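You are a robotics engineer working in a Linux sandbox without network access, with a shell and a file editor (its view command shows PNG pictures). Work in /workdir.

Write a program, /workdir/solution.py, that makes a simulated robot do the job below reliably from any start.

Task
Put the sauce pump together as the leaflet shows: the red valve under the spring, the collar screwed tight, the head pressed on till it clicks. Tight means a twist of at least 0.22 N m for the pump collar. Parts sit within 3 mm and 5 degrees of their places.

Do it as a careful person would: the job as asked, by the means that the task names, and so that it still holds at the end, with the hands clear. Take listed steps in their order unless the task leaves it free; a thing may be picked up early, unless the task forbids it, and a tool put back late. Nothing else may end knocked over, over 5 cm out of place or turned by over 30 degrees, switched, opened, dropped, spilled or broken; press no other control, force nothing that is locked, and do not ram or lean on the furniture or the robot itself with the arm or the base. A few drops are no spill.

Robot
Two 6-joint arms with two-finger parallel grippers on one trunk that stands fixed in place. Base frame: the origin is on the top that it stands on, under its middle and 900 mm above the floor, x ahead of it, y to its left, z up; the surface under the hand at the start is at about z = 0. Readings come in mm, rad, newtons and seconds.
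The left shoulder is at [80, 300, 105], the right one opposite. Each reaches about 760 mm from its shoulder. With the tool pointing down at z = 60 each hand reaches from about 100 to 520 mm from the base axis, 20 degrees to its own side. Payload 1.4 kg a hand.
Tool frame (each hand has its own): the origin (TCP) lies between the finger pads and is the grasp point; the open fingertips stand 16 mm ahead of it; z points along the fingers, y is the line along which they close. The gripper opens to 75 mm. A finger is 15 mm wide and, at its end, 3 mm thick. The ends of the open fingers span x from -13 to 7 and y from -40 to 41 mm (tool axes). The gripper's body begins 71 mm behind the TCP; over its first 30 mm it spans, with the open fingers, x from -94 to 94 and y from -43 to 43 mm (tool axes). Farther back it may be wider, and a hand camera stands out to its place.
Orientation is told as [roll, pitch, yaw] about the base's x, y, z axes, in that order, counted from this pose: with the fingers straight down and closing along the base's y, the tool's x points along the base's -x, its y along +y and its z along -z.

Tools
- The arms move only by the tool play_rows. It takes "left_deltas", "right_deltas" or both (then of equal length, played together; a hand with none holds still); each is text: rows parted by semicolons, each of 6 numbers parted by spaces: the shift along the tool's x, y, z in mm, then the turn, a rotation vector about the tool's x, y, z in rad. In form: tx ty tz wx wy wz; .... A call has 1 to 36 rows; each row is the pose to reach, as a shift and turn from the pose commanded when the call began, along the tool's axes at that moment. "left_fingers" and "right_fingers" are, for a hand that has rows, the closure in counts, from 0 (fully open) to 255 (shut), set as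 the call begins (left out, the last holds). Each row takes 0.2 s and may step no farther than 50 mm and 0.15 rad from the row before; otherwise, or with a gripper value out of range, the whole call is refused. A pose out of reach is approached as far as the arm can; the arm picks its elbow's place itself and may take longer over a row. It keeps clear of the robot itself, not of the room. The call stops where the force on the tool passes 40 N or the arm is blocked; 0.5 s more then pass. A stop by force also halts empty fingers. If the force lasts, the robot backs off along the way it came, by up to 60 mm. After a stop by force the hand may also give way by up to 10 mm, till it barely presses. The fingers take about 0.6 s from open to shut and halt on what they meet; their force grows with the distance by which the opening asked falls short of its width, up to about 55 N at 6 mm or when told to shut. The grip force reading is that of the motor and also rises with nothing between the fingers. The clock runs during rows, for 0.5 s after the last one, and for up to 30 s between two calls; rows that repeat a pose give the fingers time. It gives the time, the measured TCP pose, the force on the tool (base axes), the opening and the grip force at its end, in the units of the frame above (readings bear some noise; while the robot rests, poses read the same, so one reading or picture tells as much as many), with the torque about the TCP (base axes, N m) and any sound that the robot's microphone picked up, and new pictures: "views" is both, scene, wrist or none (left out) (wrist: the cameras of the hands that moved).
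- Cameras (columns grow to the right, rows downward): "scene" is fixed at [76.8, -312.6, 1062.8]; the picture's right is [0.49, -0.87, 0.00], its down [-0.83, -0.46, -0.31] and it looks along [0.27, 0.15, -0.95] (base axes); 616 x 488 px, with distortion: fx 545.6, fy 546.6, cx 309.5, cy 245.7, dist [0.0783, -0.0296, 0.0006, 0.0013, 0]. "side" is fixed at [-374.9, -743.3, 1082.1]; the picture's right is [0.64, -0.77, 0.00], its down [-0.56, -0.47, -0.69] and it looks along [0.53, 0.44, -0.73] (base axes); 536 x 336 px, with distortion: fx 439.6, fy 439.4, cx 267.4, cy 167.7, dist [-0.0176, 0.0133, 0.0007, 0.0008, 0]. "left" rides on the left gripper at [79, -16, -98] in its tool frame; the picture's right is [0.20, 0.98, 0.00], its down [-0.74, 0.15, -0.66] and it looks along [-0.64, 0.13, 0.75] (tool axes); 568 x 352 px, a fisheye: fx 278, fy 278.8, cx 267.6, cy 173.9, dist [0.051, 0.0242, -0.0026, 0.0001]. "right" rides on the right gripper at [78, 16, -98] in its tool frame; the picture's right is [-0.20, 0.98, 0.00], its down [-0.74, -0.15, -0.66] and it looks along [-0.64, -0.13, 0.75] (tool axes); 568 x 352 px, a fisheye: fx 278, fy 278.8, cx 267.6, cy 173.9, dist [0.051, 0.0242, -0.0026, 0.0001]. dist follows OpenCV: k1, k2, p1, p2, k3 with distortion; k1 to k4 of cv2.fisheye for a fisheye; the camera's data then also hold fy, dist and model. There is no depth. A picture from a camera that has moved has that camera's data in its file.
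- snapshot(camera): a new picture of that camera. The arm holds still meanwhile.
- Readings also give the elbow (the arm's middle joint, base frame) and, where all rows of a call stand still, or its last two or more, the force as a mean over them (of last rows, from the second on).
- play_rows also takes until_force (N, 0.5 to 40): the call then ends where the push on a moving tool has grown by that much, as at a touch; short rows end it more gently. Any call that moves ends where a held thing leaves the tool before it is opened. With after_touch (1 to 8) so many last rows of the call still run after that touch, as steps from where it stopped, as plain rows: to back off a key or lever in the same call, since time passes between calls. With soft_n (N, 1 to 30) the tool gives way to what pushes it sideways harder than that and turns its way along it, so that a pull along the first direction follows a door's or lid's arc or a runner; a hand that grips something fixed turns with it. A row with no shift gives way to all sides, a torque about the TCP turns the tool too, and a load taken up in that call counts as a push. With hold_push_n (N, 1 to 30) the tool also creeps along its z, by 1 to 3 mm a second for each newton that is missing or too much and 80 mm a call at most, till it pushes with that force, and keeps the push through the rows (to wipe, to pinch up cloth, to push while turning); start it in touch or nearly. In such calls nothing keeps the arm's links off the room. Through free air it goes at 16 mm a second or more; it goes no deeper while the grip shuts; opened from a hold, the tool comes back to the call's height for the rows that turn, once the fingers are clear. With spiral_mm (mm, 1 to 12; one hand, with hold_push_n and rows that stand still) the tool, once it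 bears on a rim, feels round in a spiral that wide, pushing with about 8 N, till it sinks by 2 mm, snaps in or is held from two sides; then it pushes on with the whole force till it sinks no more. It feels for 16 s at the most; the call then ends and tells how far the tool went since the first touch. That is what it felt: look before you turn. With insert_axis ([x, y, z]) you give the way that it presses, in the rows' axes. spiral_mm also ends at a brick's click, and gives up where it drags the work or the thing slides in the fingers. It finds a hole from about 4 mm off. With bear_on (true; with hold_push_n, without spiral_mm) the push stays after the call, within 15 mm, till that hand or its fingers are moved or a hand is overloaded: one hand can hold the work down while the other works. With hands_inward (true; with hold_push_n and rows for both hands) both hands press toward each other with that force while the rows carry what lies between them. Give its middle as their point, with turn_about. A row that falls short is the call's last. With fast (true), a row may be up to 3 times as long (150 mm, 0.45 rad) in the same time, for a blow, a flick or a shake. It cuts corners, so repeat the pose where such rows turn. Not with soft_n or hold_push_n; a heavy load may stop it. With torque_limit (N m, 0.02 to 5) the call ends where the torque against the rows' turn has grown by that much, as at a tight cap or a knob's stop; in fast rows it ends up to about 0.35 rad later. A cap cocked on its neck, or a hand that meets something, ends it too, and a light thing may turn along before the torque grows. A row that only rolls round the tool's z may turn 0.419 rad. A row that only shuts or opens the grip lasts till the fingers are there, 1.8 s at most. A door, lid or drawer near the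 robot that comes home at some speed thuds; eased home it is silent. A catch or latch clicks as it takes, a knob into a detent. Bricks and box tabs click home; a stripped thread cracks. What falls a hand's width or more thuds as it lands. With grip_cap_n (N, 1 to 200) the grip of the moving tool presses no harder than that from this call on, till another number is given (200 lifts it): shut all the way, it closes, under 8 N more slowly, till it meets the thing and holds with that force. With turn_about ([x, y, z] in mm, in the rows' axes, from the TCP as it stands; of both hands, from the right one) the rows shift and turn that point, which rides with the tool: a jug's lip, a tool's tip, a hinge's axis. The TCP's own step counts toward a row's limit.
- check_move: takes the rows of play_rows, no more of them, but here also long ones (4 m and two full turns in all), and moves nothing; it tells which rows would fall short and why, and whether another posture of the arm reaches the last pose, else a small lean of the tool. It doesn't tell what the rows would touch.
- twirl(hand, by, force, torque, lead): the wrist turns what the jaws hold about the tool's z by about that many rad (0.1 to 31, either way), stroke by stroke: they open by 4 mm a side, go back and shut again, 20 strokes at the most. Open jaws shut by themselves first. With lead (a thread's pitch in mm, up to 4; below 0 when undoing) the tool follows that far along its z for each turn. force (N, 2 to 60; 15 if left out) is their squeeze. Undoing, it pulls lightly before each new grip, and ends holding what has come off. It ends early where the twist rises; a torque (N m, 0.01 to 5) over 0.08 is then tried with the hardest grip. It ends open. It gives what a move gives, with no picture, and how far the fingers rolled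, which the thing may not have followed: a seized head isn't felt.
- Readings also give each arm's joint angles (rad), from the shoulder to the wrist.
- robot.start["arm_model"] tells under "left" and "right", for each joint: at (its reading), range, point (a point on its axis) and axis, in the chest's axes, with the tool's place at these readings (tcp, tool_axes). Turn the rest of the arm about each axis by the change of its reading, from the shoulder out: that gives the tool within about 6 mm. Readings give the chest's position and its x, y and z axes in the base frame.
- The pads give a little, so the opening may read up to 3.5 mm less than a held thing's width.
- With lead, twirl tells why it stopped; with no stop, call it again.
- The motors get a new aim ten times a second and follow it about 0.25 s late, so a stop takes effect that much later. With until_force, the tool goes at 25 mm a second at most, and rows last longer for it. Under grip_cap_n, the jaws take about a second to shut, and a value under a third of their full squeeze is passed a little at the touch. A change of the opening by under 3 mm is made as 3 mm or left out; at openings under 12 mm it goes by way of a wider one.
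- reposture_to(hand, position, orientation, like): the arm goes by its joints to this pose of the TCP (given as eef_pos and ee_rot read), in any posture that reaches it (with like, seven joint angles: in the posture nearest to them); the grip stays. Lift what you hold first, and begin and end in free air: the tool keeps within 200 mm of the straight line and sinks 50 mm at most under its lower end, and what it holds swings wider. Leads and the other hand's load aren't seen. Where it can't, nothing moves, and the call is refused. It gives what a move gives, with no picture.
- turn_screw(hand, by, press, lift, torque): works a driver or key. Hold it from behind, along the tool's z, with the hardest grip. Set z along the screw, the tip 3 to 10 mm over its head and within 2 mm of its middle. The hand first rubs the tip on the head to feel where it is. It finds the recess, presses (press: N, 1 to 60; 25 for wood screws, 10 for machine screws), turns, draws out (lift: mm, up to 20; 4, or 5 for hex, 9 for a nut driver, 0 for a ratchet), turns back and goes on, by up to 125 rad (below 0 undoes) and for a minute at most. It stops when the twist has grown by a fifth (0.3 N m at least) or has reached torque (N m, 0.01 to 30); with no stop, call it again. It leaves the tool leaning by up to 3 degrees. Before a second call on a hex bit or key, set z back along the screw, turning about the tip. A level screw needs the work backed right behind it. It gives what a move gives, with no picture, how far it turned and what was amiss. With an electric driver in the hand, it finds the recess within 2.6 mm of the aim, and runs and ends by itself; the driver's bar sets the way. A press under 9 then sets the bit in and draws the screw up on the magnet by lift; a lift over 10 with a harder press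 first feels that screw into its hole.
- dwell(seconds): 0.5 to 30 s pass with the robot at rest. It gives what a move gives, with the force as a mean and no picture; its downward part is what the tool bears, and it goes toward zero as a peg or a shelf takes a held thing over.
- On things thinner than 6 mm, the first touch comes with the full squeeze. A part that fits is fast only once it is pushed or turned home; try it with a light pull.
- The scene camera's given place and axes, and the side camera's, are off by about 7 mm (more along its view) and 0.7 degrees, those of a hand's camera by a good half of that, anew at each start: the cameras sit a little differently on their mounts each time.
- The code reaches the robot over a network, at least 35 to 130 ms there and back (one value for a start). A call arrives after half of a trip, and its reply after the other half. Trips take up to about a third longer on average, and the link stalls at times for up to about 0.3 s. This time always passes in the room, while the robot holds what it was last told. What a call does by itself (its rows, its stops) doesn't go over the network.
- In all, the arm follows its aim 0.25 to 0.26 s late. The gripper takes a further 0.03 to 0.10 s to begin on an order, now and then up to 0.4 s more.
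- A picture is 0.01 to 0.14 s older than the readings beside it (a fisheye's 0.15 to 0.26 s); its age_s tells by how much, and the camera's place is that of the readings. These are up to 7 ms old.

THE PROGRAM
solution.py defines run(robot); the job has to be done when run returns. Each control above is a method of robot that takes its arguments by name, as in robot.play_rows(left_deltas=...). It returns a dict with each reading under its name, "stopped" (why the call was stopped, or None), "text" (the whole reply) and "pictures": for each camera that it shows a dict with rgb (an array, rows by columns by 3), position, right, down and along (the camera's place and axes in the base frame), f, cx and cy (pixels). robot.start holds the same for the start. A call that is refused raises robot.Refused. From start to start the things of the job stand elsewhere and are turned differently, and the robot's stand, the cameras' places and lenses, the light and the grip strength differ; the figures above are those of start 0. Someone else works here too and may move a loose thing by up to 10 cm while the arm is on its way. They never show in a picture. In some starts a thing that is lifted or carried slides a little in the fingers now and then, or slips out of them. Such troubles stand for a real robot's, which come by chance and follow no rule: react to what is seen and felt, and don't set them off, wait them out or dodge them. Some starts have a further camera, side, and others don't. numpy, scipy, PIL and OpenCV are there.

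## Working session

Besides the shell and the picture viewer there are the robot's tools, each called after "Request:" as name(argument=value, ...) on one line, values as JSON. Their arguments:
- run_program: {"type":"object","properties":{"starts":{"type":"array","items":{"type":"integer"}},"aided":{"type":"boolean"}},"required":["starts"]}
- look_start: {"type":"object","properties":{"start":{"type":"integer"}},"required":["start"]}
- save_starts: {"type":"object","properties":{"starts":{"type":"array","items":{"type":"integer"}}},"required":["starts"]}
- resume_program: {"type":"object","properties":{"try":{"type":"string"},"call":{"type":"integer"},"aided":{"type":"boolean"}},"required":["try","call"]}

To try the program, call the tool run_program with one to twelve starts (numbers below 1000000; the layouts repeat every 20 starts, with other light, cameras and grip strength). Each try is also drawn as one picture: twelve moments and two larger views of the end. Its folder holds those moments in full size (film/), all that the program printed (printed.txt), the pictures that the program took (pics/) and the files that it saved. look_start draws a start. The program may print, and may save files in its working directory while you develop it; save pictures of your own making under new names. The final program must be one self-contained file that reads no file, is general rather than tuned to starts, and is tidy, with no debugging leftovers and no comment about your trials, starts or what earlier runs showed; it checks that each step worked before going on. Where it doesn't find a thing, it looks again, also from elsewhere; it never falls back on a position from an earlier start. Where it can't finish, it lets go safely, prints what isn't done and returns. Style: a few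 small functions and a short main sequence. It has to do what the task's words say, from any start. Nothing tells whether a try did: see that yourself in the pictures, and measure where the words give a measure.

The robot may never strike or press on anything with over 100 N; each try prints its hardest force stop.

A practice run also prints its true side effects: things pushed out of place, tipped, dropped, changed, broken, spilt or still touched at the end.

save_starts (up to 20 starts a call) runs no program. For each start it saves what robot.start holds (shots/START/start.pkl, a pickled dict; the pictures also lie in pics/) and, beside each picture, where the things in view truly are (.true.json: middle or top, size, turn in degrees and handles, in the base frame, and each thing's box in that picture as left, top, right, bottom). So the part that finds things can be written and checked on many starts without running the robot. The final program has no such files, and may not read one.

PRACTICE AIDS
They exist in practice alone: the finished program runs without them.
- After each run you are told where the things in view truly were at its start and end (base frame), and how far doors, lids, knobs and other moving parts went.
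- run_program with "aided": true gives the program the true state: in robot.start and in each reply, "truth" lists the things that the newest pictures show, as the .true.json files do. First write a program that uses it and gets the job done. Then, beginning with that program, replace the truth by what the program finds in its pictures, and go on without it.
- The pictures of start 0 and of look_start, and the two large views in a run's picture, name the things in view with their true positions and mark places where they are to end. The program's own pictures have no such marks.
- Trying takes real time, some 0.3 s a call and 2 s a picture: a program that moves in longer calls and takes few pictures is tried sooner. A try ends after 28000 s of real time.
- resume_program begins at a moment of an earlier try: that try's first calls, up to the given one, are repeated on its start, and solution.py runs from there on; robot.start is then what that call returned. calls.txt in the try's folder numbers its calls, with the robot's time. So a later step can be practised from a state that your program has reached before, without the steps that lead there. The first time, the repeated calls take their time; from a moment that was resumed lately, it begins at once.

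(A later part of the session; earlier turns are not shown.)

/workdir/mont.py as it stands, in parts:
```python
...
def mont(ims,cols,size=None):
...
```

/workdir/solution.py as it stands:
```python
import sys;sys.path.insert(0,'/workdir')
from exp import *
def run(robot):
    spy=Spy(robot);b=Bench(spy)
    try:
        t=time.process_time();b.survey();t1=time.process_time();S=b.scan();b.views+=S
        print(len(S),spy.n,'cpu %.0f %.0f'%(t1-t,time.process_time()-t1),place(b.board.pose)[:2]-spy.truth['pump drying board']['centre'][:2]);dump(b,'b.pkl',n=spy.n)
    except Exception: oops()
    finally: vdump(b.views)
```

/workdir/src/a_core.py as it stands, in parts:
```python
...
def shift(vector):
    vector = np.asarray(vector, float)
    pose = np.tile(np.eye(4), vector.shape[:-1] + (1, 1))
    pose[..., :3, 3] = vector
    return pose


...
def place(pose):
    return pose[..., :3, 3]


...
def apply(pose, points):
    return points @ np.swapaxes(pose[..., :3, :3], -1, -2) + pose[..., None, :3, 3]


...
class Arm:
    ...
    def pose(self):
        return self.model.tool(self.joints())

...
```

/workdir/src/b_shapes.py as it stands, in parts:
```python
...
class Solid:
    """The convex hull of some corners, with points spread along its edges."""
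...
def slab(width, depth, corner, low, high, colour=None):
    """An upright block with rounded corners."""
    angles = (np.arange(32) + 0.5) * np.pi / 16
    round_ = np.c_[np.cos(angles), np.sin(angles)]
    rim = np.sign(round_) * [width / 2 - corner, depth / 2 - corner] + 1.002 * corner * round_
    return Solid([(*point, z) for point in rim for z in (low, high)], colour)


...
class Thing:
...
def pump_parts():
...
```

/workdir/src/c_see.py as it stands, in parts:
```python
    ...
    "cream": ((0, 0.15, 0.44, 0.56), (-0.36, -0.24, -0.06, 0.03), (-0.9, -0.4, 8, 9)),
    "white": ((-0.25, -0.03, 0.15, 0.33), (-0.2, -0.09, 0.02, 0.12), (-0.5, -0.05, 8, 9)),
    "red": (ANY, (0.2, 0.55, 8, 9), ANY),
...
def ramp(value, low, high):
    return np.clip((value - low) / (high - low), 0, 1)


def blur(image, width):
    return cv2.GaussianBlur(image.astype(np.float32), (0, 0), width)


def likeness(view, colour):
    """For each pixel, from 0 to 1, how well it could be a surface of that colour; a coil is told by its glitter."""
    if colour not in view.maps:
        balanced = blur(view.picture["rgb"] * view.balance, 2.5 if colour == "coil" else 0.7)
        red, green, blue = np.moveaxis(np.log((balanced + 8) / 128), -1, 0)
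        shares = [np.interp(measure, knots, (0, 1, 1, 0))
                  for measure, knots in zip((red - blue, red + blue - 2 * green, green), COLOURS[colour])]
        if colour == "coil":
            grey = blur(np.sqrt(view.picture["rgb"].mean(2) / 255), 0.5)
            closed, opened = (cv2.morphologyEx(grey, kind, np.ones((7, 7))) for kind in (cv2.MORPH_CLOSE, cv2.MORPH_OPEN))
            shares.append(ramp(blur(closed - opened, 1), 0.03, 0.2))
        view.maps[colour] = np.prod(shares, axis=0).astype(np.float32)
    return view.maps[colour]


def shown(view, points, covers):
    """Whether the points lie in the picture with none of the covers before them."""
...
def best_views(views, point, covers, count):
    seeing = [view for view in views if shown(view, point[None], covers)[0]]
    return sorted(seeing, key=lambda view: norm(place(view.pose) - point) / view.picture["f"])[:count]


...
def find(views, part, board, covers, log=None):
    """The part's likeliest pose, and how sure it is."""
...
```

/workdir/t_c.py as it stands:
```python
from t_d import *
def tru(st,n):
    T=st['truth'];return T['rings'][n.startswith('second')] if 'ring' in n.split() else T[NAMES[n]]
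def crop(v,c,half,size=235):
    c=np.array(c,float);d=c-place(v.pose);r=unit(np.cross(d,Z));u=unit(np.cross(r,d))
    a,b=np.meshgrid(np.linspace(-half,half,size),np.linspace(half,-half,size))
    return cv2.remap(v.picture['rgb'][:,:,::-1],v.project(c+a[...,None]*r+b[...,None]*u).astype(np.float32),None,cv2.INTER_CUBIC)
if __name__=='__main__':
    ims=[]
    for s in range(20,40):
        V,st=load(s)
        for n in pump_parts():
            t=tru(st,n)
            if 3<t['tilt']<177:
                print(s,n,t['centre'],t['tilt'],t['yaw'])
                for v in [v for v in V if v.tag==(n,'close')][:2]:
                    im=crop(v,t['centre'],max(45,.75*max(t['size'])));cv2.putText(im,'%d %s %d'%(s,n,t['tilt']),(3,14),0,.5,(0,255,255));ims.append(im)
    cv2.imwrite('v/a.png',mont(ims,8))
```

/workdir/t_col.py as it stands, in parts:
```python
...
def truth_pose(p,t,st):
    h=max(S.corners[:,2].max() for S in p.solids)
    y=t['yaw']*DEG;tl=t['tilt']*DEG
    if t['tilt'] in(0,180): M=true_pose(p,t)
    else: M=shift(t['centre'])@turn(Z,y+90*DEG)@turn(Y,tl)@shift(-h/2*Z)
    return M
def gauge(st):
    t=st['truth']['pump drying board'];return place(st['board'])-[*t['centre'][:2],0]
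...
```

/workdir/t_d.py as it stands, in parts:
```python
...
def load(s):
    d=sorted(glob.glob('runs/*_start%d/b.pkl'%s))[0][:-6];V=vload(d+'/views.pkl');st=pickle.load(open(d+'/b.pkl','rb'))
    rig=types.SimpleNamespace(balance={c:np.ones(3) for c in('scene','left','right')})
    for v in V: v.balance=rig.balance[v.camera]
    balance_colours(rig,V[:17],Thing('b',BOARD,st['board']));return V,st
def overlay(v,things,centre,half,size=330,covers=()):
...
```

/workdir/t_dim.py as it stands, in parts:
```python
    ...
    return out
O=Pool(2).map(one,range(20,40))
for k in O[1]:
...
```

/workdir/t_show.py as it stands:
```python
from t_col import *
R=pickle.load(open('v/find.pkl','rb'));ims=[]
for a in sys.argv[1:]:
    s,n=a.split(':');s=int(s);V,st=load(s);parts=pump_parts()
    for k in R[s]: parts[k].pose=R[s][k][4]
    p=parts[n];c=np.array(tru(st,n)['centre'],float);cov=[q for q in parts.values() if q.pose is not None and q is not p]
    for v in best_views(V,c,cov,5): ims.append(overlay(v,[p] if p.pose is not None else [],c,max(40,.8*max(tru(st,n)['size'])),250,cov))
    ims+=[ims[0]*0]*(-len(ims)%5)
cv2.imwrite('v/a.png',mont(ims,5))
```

View /workdir/v/a.png

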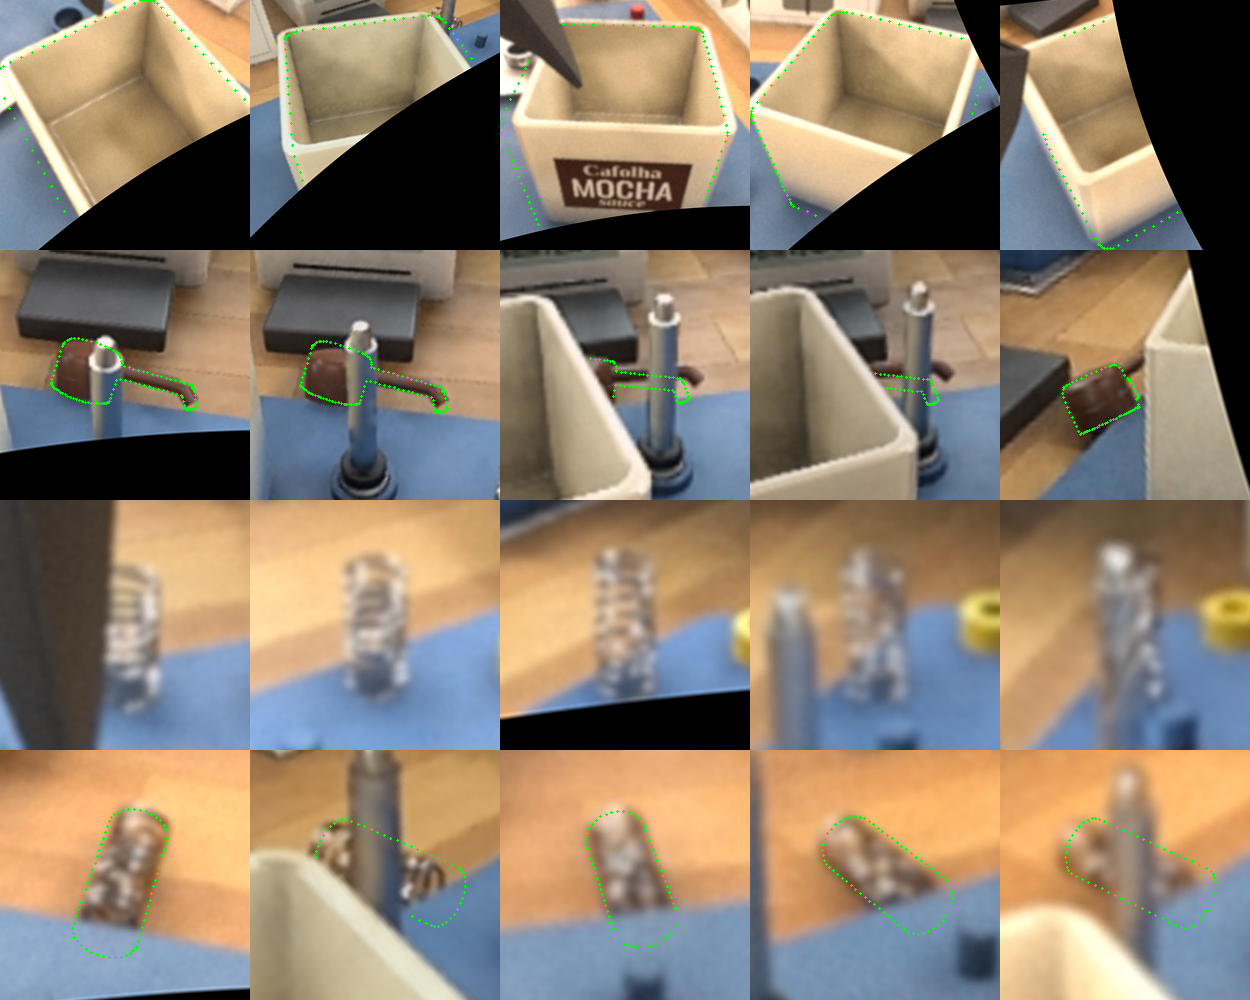

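```bash
cd /workdir; python - <<'E'
import re
s=open('t_dim.py').read()
a=s.index("T={");b=s.index("def one")
s=s[:a]+'''tap=lambda b,t,c,h=100,k=0:Solid(np.vstack([slab(b,b,c,0,1).corners[::2],slab(t,t,c,h-2,h).corners[::2],slab(t-2,t-2,c,h-2,h).corners[1::2]]),'cream')
T={'crock':[('b%d t%d c%d'%(b,t,c),[tap(b,t,c)]) for b,t,c in((108,112,10),(104,112,10),(100,112,10),(96,112,10),(92,112,10),(100,112,7),(100,112,13),(100,114,10),(100,110,10))]}
'''+s[b:]
open('t_dim.py','w').write(s.replace('range(20,40)','range(30,50)').replace('+10*Z','+60*Z'))
E
python t_dim.py
cat > t_coil.py <<'E'
from t_col import *
from multiprocessing import Pool
def coil(v,k,lo,hi,b):
    balanced = blur(v.picture["rgb"] * v.balance, 2.5)
    red, green, blue = np.moveaxis(np.log((balanced + 8) / 128), -1, 0)
    sh=[np.interp(m, kn, (0, 1, 1, 0)) for m, kn in zip((red - blue, red + blue - 2 * green, green), COLOURS['coil'])]
    grey = blur(np.sqrt(v.picture["rgb"].mean(2) / 255), 0.5)
    c, o = (cv2.morphologyEx(grey, kind, np.ones((k, k))) for kind in (cv2.MORPH_CLOSE, cv2.MORPH_OPEN))
    g=blur(c-o,1)
    if b: g=cv2.morphologyEx(g,cv2.MORPH_OPEN,cv2.getStructuringElement(cv2.MORPH_ELLIPSE,(b,b)))
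    v.maps['coil']=(np.prod(sh,axis=0)*ramp(g,lo,hi)).astype(np.float32)
O=[(7,.03,.2,0),(7,.02,.12,0),(9,.03,.15,0),(7,.02,.12,7),(7,.015,.08,7),(9,.02,.12,7)]
def one(s):
    V,st=load(s);V=V[:17]+V[17:][:7] if s>=40 else V;parts=pump_parts();board=Thing('board',BOARD,st['board']);out=[]
    for n,p in parts.items(): p.pose=shift(gauge(st))@truth_pose(p,tru(st,n),st)
    p=parts['spring'];cov=[q for q in parts.values() if q is not p];c=np.array(tru(st,'spring')['centre'])
    for o in O:
        for v in V: coil(v,*o)
        log=[];pose,sc=find(V,p,board,cov,log);t=[l for l in log if norm(l[0]-c[:2])<30];f=[l for l in log if norm(l[0]-c[:2])>=30]
        out.append((max([l[2] for l in t]+[0]),max([l[2] for l in f]+[0]),max([l[1] for l in t]+[0]),max([l[1] for l in f]+[0]),norm(place(pose@shift(23*Z))-c)))
    return out
R=np.array(Pool(2).map(one,range(40,50)))
for k,o in enumerate(O): print(o,'true',R[:,k,0],'false max %.2f'%R[:,k,1].max(),'margin %.2f'%(R[:,k,0]-R[:,k,1]).min(),'err',np.sort(R[:,k,4])[[5,8,9]])
E
python t_coil.py
```

```text
('crock', 'b108 t112 c10') dz 1.2 +-2.5  score 0.226
('crock', 'b104 t112 c10') dz 1.1 +-2.5  score 0.230
('crock', 'b100 t112 c10') dz 1.3 +-1.6  score 0.234
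('crock', 'b96 t112 c10') dz 1.3 +-1.6  score 0.240
('crock', 'b92 t112 c10') dz 1.0 +-1.6  score 0.242
('crock', 'b100 t112 c7') dz 1.3 +-1.8  score 0.236
('crock', 'b100 t112 c13') dz 1.5 +-1.4  score 0.229
('crock', 'b100 t114 c10') dz 0.1 +-1.9  score 0.231
('crock', 'b100 t110 c10') dz 1.0 +-1.5  score 0.232
(7, 0.03, 0.2, 0) true [0.29 0.47 0.53 0.41 0.63 0.5  0.48 0.43 0.51 0.46] false max 0.37 margin 0.00 err [1.83 3.58 4.68]
(7, 0.02, 0.12, 0) true [0.4  0.59 0.58 0.52 0.6  0.48 0.52 0.4  0.46 0.56] false max 0.47 margin 0.01 err [2.29 3.16 3.17]
(9, 0.03, 0.15, 0) true [0.   0.57 0.58 0.51 0.63 0.49 0.52 0.4  0.48 0.57] false max 0.42 margin -0.33 err [  2.28   4.06 338.68]
(7, 0.02, 0.12, 7) true [0.29 0.54 0.56 0.42 0.6  0.48 0.48 0.37 0.42 0.53] false max 0.39 margin 0.08 err [2.46 3.63 3.91]
(7, 0.015, 0.08, 7) true [0.35 0.52 0.48 0.55 0.44 0.42 0.4  0.32 0.39 0.48] false max 0.35 margin -0.01 err [  3.35   4.55 106.99]
(9, 0.02, 0.12, 7) true [0.   0.58 0.56 0.5  0.57 0.45 0.47 0.34 0.44 0.54] false max 0.41 margin -0.27 err [  2.49   3.75 340.58]
```

```bash
cd /workdir; python - <<'E'
from t_col import *
tap=lambda b,t,c,h=100,k=0:Solid(np.vstack([slab(b,b,c,0,1).corners[::2],slab(t,t,c,h-2,h).corners[::2],slab(t-2,t-2,c,h-2,h).corners[1::2]]),'cream')
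ims=[]
for s in(43,41,46):
    V,st=load(s);p=pump_parts()['crock'];p.solids=[tap(100,112,10)];p.pose=shift(gauge(st))@truth_pose(p,tru(st,'crock'),st);c=place(p.pose)+55*Z
    W=[v for v in best_views(V,c,[],12) if shown(v,apply(p.pose,p.solids[0].corners),[]).mean()>.8]
    for v in W[:2]:
        ims.append(overlay(v,[p],c,100,370))
        u=replace(v,picture=dict(v.picture,rgb=np.repeat((likeness(v,'cream')*255).astype(np.uint8)[...,None],3,2)))
        ims.append(overlay(u,[p],c,100,370))
cv2.imwrite('v/a.png',mont(ims,4))
E
```

```text
(no output)
```

View /workdir/v/a.png

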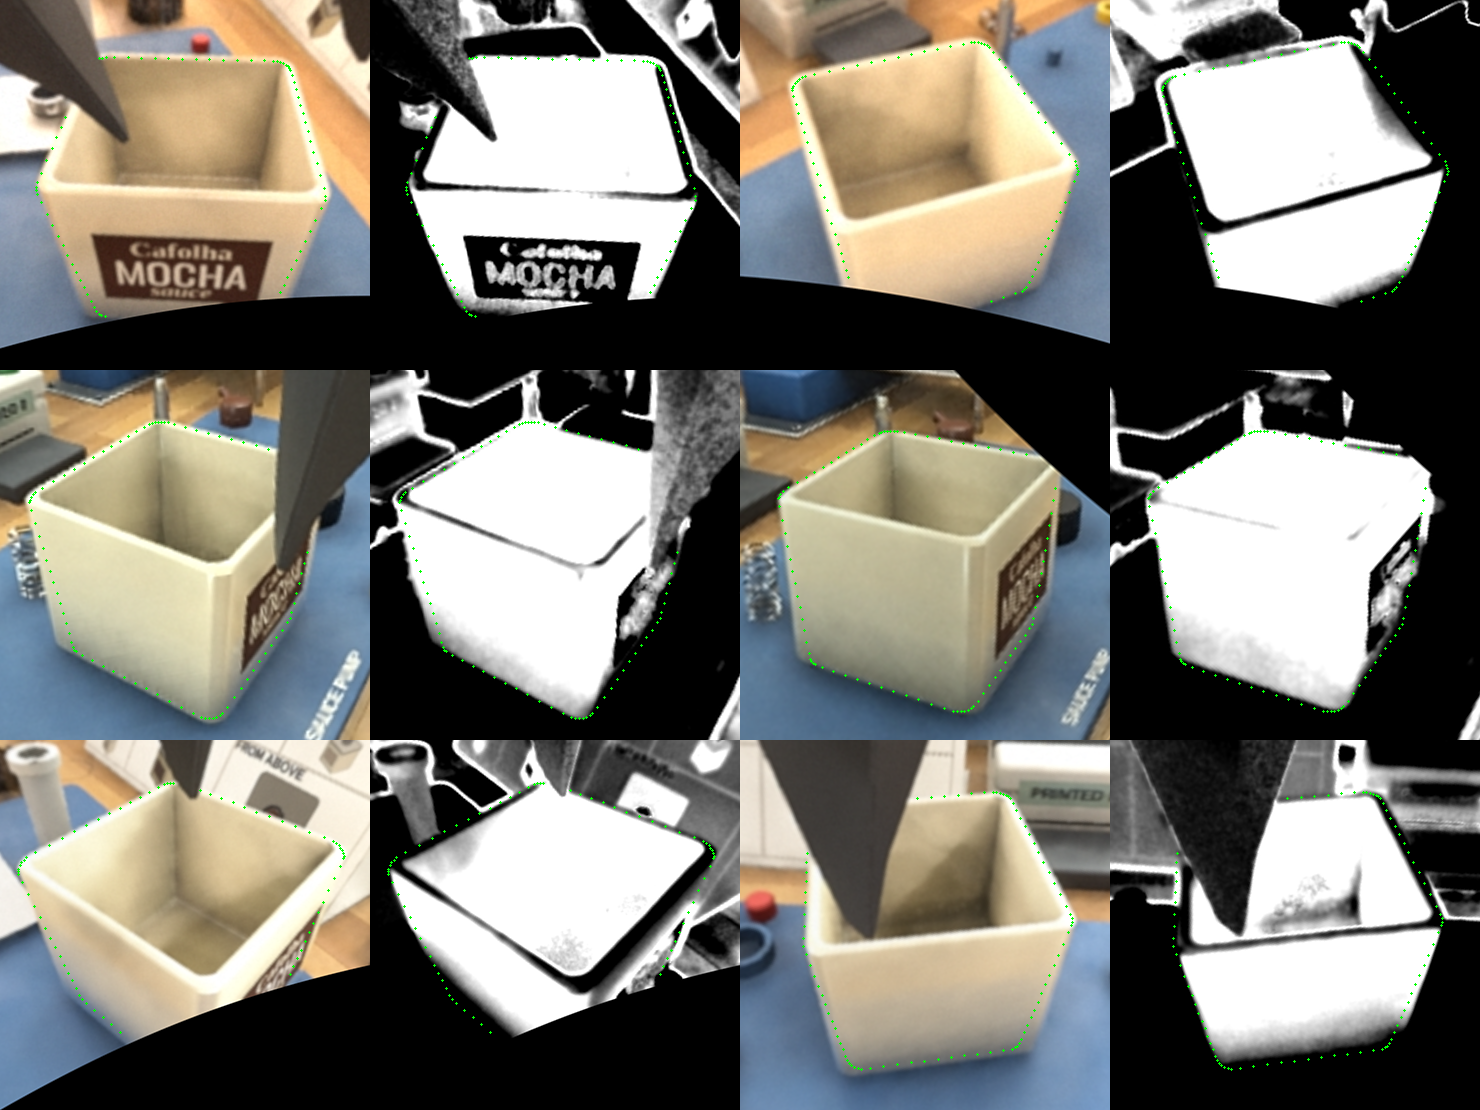

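```bash
cd /workdir; cat > /tmp/p.py <<'E'
p='src/c_see.py';s=open(p).read()
s=s.replace('''    "white": ((''','''    "pale": ((-0.35, -0.1, 0.42, 0.56), (-0.36, -0.24, 0.06, 0.15), (-0.9, -0.4, 8, 9)),
    "white": ((''')
s=s.replace('''            shares.append(ramp(blur(closed - opened, 1), 0.03, 0.2))''','''            glitter = blur(closed - opened, 1)
            shares.append(ramp(glitter + cv2.morphologyEx(glitter, cv2.MORPH_OPEN, np.ones((6, 6))), 0.04, 0.26))''')
open(p,'w').write(s)
s=open('t_dim.py').read()
a=s.index("T={");b=s.index("def one")
s=s[:a]+'''T={'crock':[('w%d c%d'%(w,c),[slab(w,w,c,0,100,'pale')]) for w,c in((112,10),(112,7),(111,7),(110,7),(111,10))]+[('in%d c%d'%(w,c),[slab(w,w,c,99.9,100,'hole')]) for w,c in((100,6),(102,6),(103,6),(104,6),(106,6))]}
'''+s[b:]
open('t_dim.py','w').write(s)
E
python /tmp/p.py; python t_dim.py
```

```text
('crock', 'w112 c10') dz 1.4 +-1.1  score 0.328
('crock', 'w112 c7') dz 1.3 +-0.9  score 0.317
('crock', 'w111 c7') dz 1.7 +-0.9  score 0.339
('crock', 'w110 c7') dz 2.6 +-1.1  score 0.336
('crock', 'w111 c10') dz 1.8 +-1.1  score 0.321
('crock', 'in100 c6') dz 1.3 +-0.9  score 0.347
('crock', 'in102 c6') dz 1.2 +-1.6  score 0.286
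('crock', 'in103 c6') dz 1.0 +-2.6  score 0.251
('crock', 'in104 c6') dz 1.9 +-2.9  score 0.230
('crock', 'in106 c6') dz 1.6 +-1.8  score 0.214
```

```bash
cd /workdir; cut -c1-170 runs/021_start19/printed.txt | head -24; grep -n "arc(" runs/021_start19/solution.py | cut -c1-200
```

```text
0 1 h -12 [0.46 0.07 0.49] F [-0.2 -2.4  6.2] collar [264.  32. 133.] y61 t0 [120. 146.] 159.0  561
0 2 h -19 [ 0.1  -0.19  0.96] F [-1.6 -0.7  2.8] collar [264.  32. 133.] y55 t0 [120. 146.] 158.0  563
0 3 h -28 [ 0.02 -0.04  1.24] F [-1.3 -1.2  5. ] collar [265.  32. 133.] y47 t0 [120. 146.] 154.0  565
0 4 h -40 [0.07 0.03 0.87] F [ 0.7 -2.2  1.8] collar [268.  29. 133.] y35 t0 [120. 146.] 143.0  567
0 5 h -49 [0.03 0.14 0.93] F [ 0.1 -4.1  1.9] collar [267.  28. 133.] y26 t0 [120. 146.] 134.0  569
0 6 h -59 [-0.05 -0.16  0.81] F [-2.7 -0.9 -0.2] collar [264.  30. 134.] y16 t1 [121. 148.] 123.0  571
0 7 h -69 [-0.32  0.12  0.9 ] F [-0.4 -1.2  1.8] collar [266.  29. 134.] y6 t1 [121. 147.] 114.0  573
0 8 h -79 [-0.1   0.11  0.99] F [ 0.9 -3.2  5. ] collar [265.  31. 133.] y-3 t0 [120. 147.] 105.0  575
0 9 h -88 [-0.14  0.32  0.98] F [ 1.1 -4.1  4.8] collar [264.  31. 133.] y-13 t0 [120. 147.] 95.0  577
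0 10 h -98 [-0.29  0.01  1.08] F [-1.2 -0.7  0.4] collar [262.  32. 133.] y-23 t0 [120. 146.] 86.0  579
0 11 h -109 [-0.29  0.03  1.04] F [-2.6 -0.1 -0.2] collar [263.  32. 133.] y-33 t0 [120. 146.] 76.0  581
OOPS ['opt/tools/robot_link.py", line 54, in _answer', 'File "solution.py", line 11, in run', 'File "solution.py", line 9, in arc', 'src/a_core.py", line 279, in play', '
8:        def arc(h1,h2,**k):
11:            arc(hn,h0);hover(arm,T(h0),PINCH,.8,4);arm.grip(0);arm.nudge(-2*Z);hn=h0
13:                r=arc(hn,hn-10*DEG);hn=h0+wrap(yaw(arm.pose())+np.pi-h0);tz=arm.reading('torque')[2]
```

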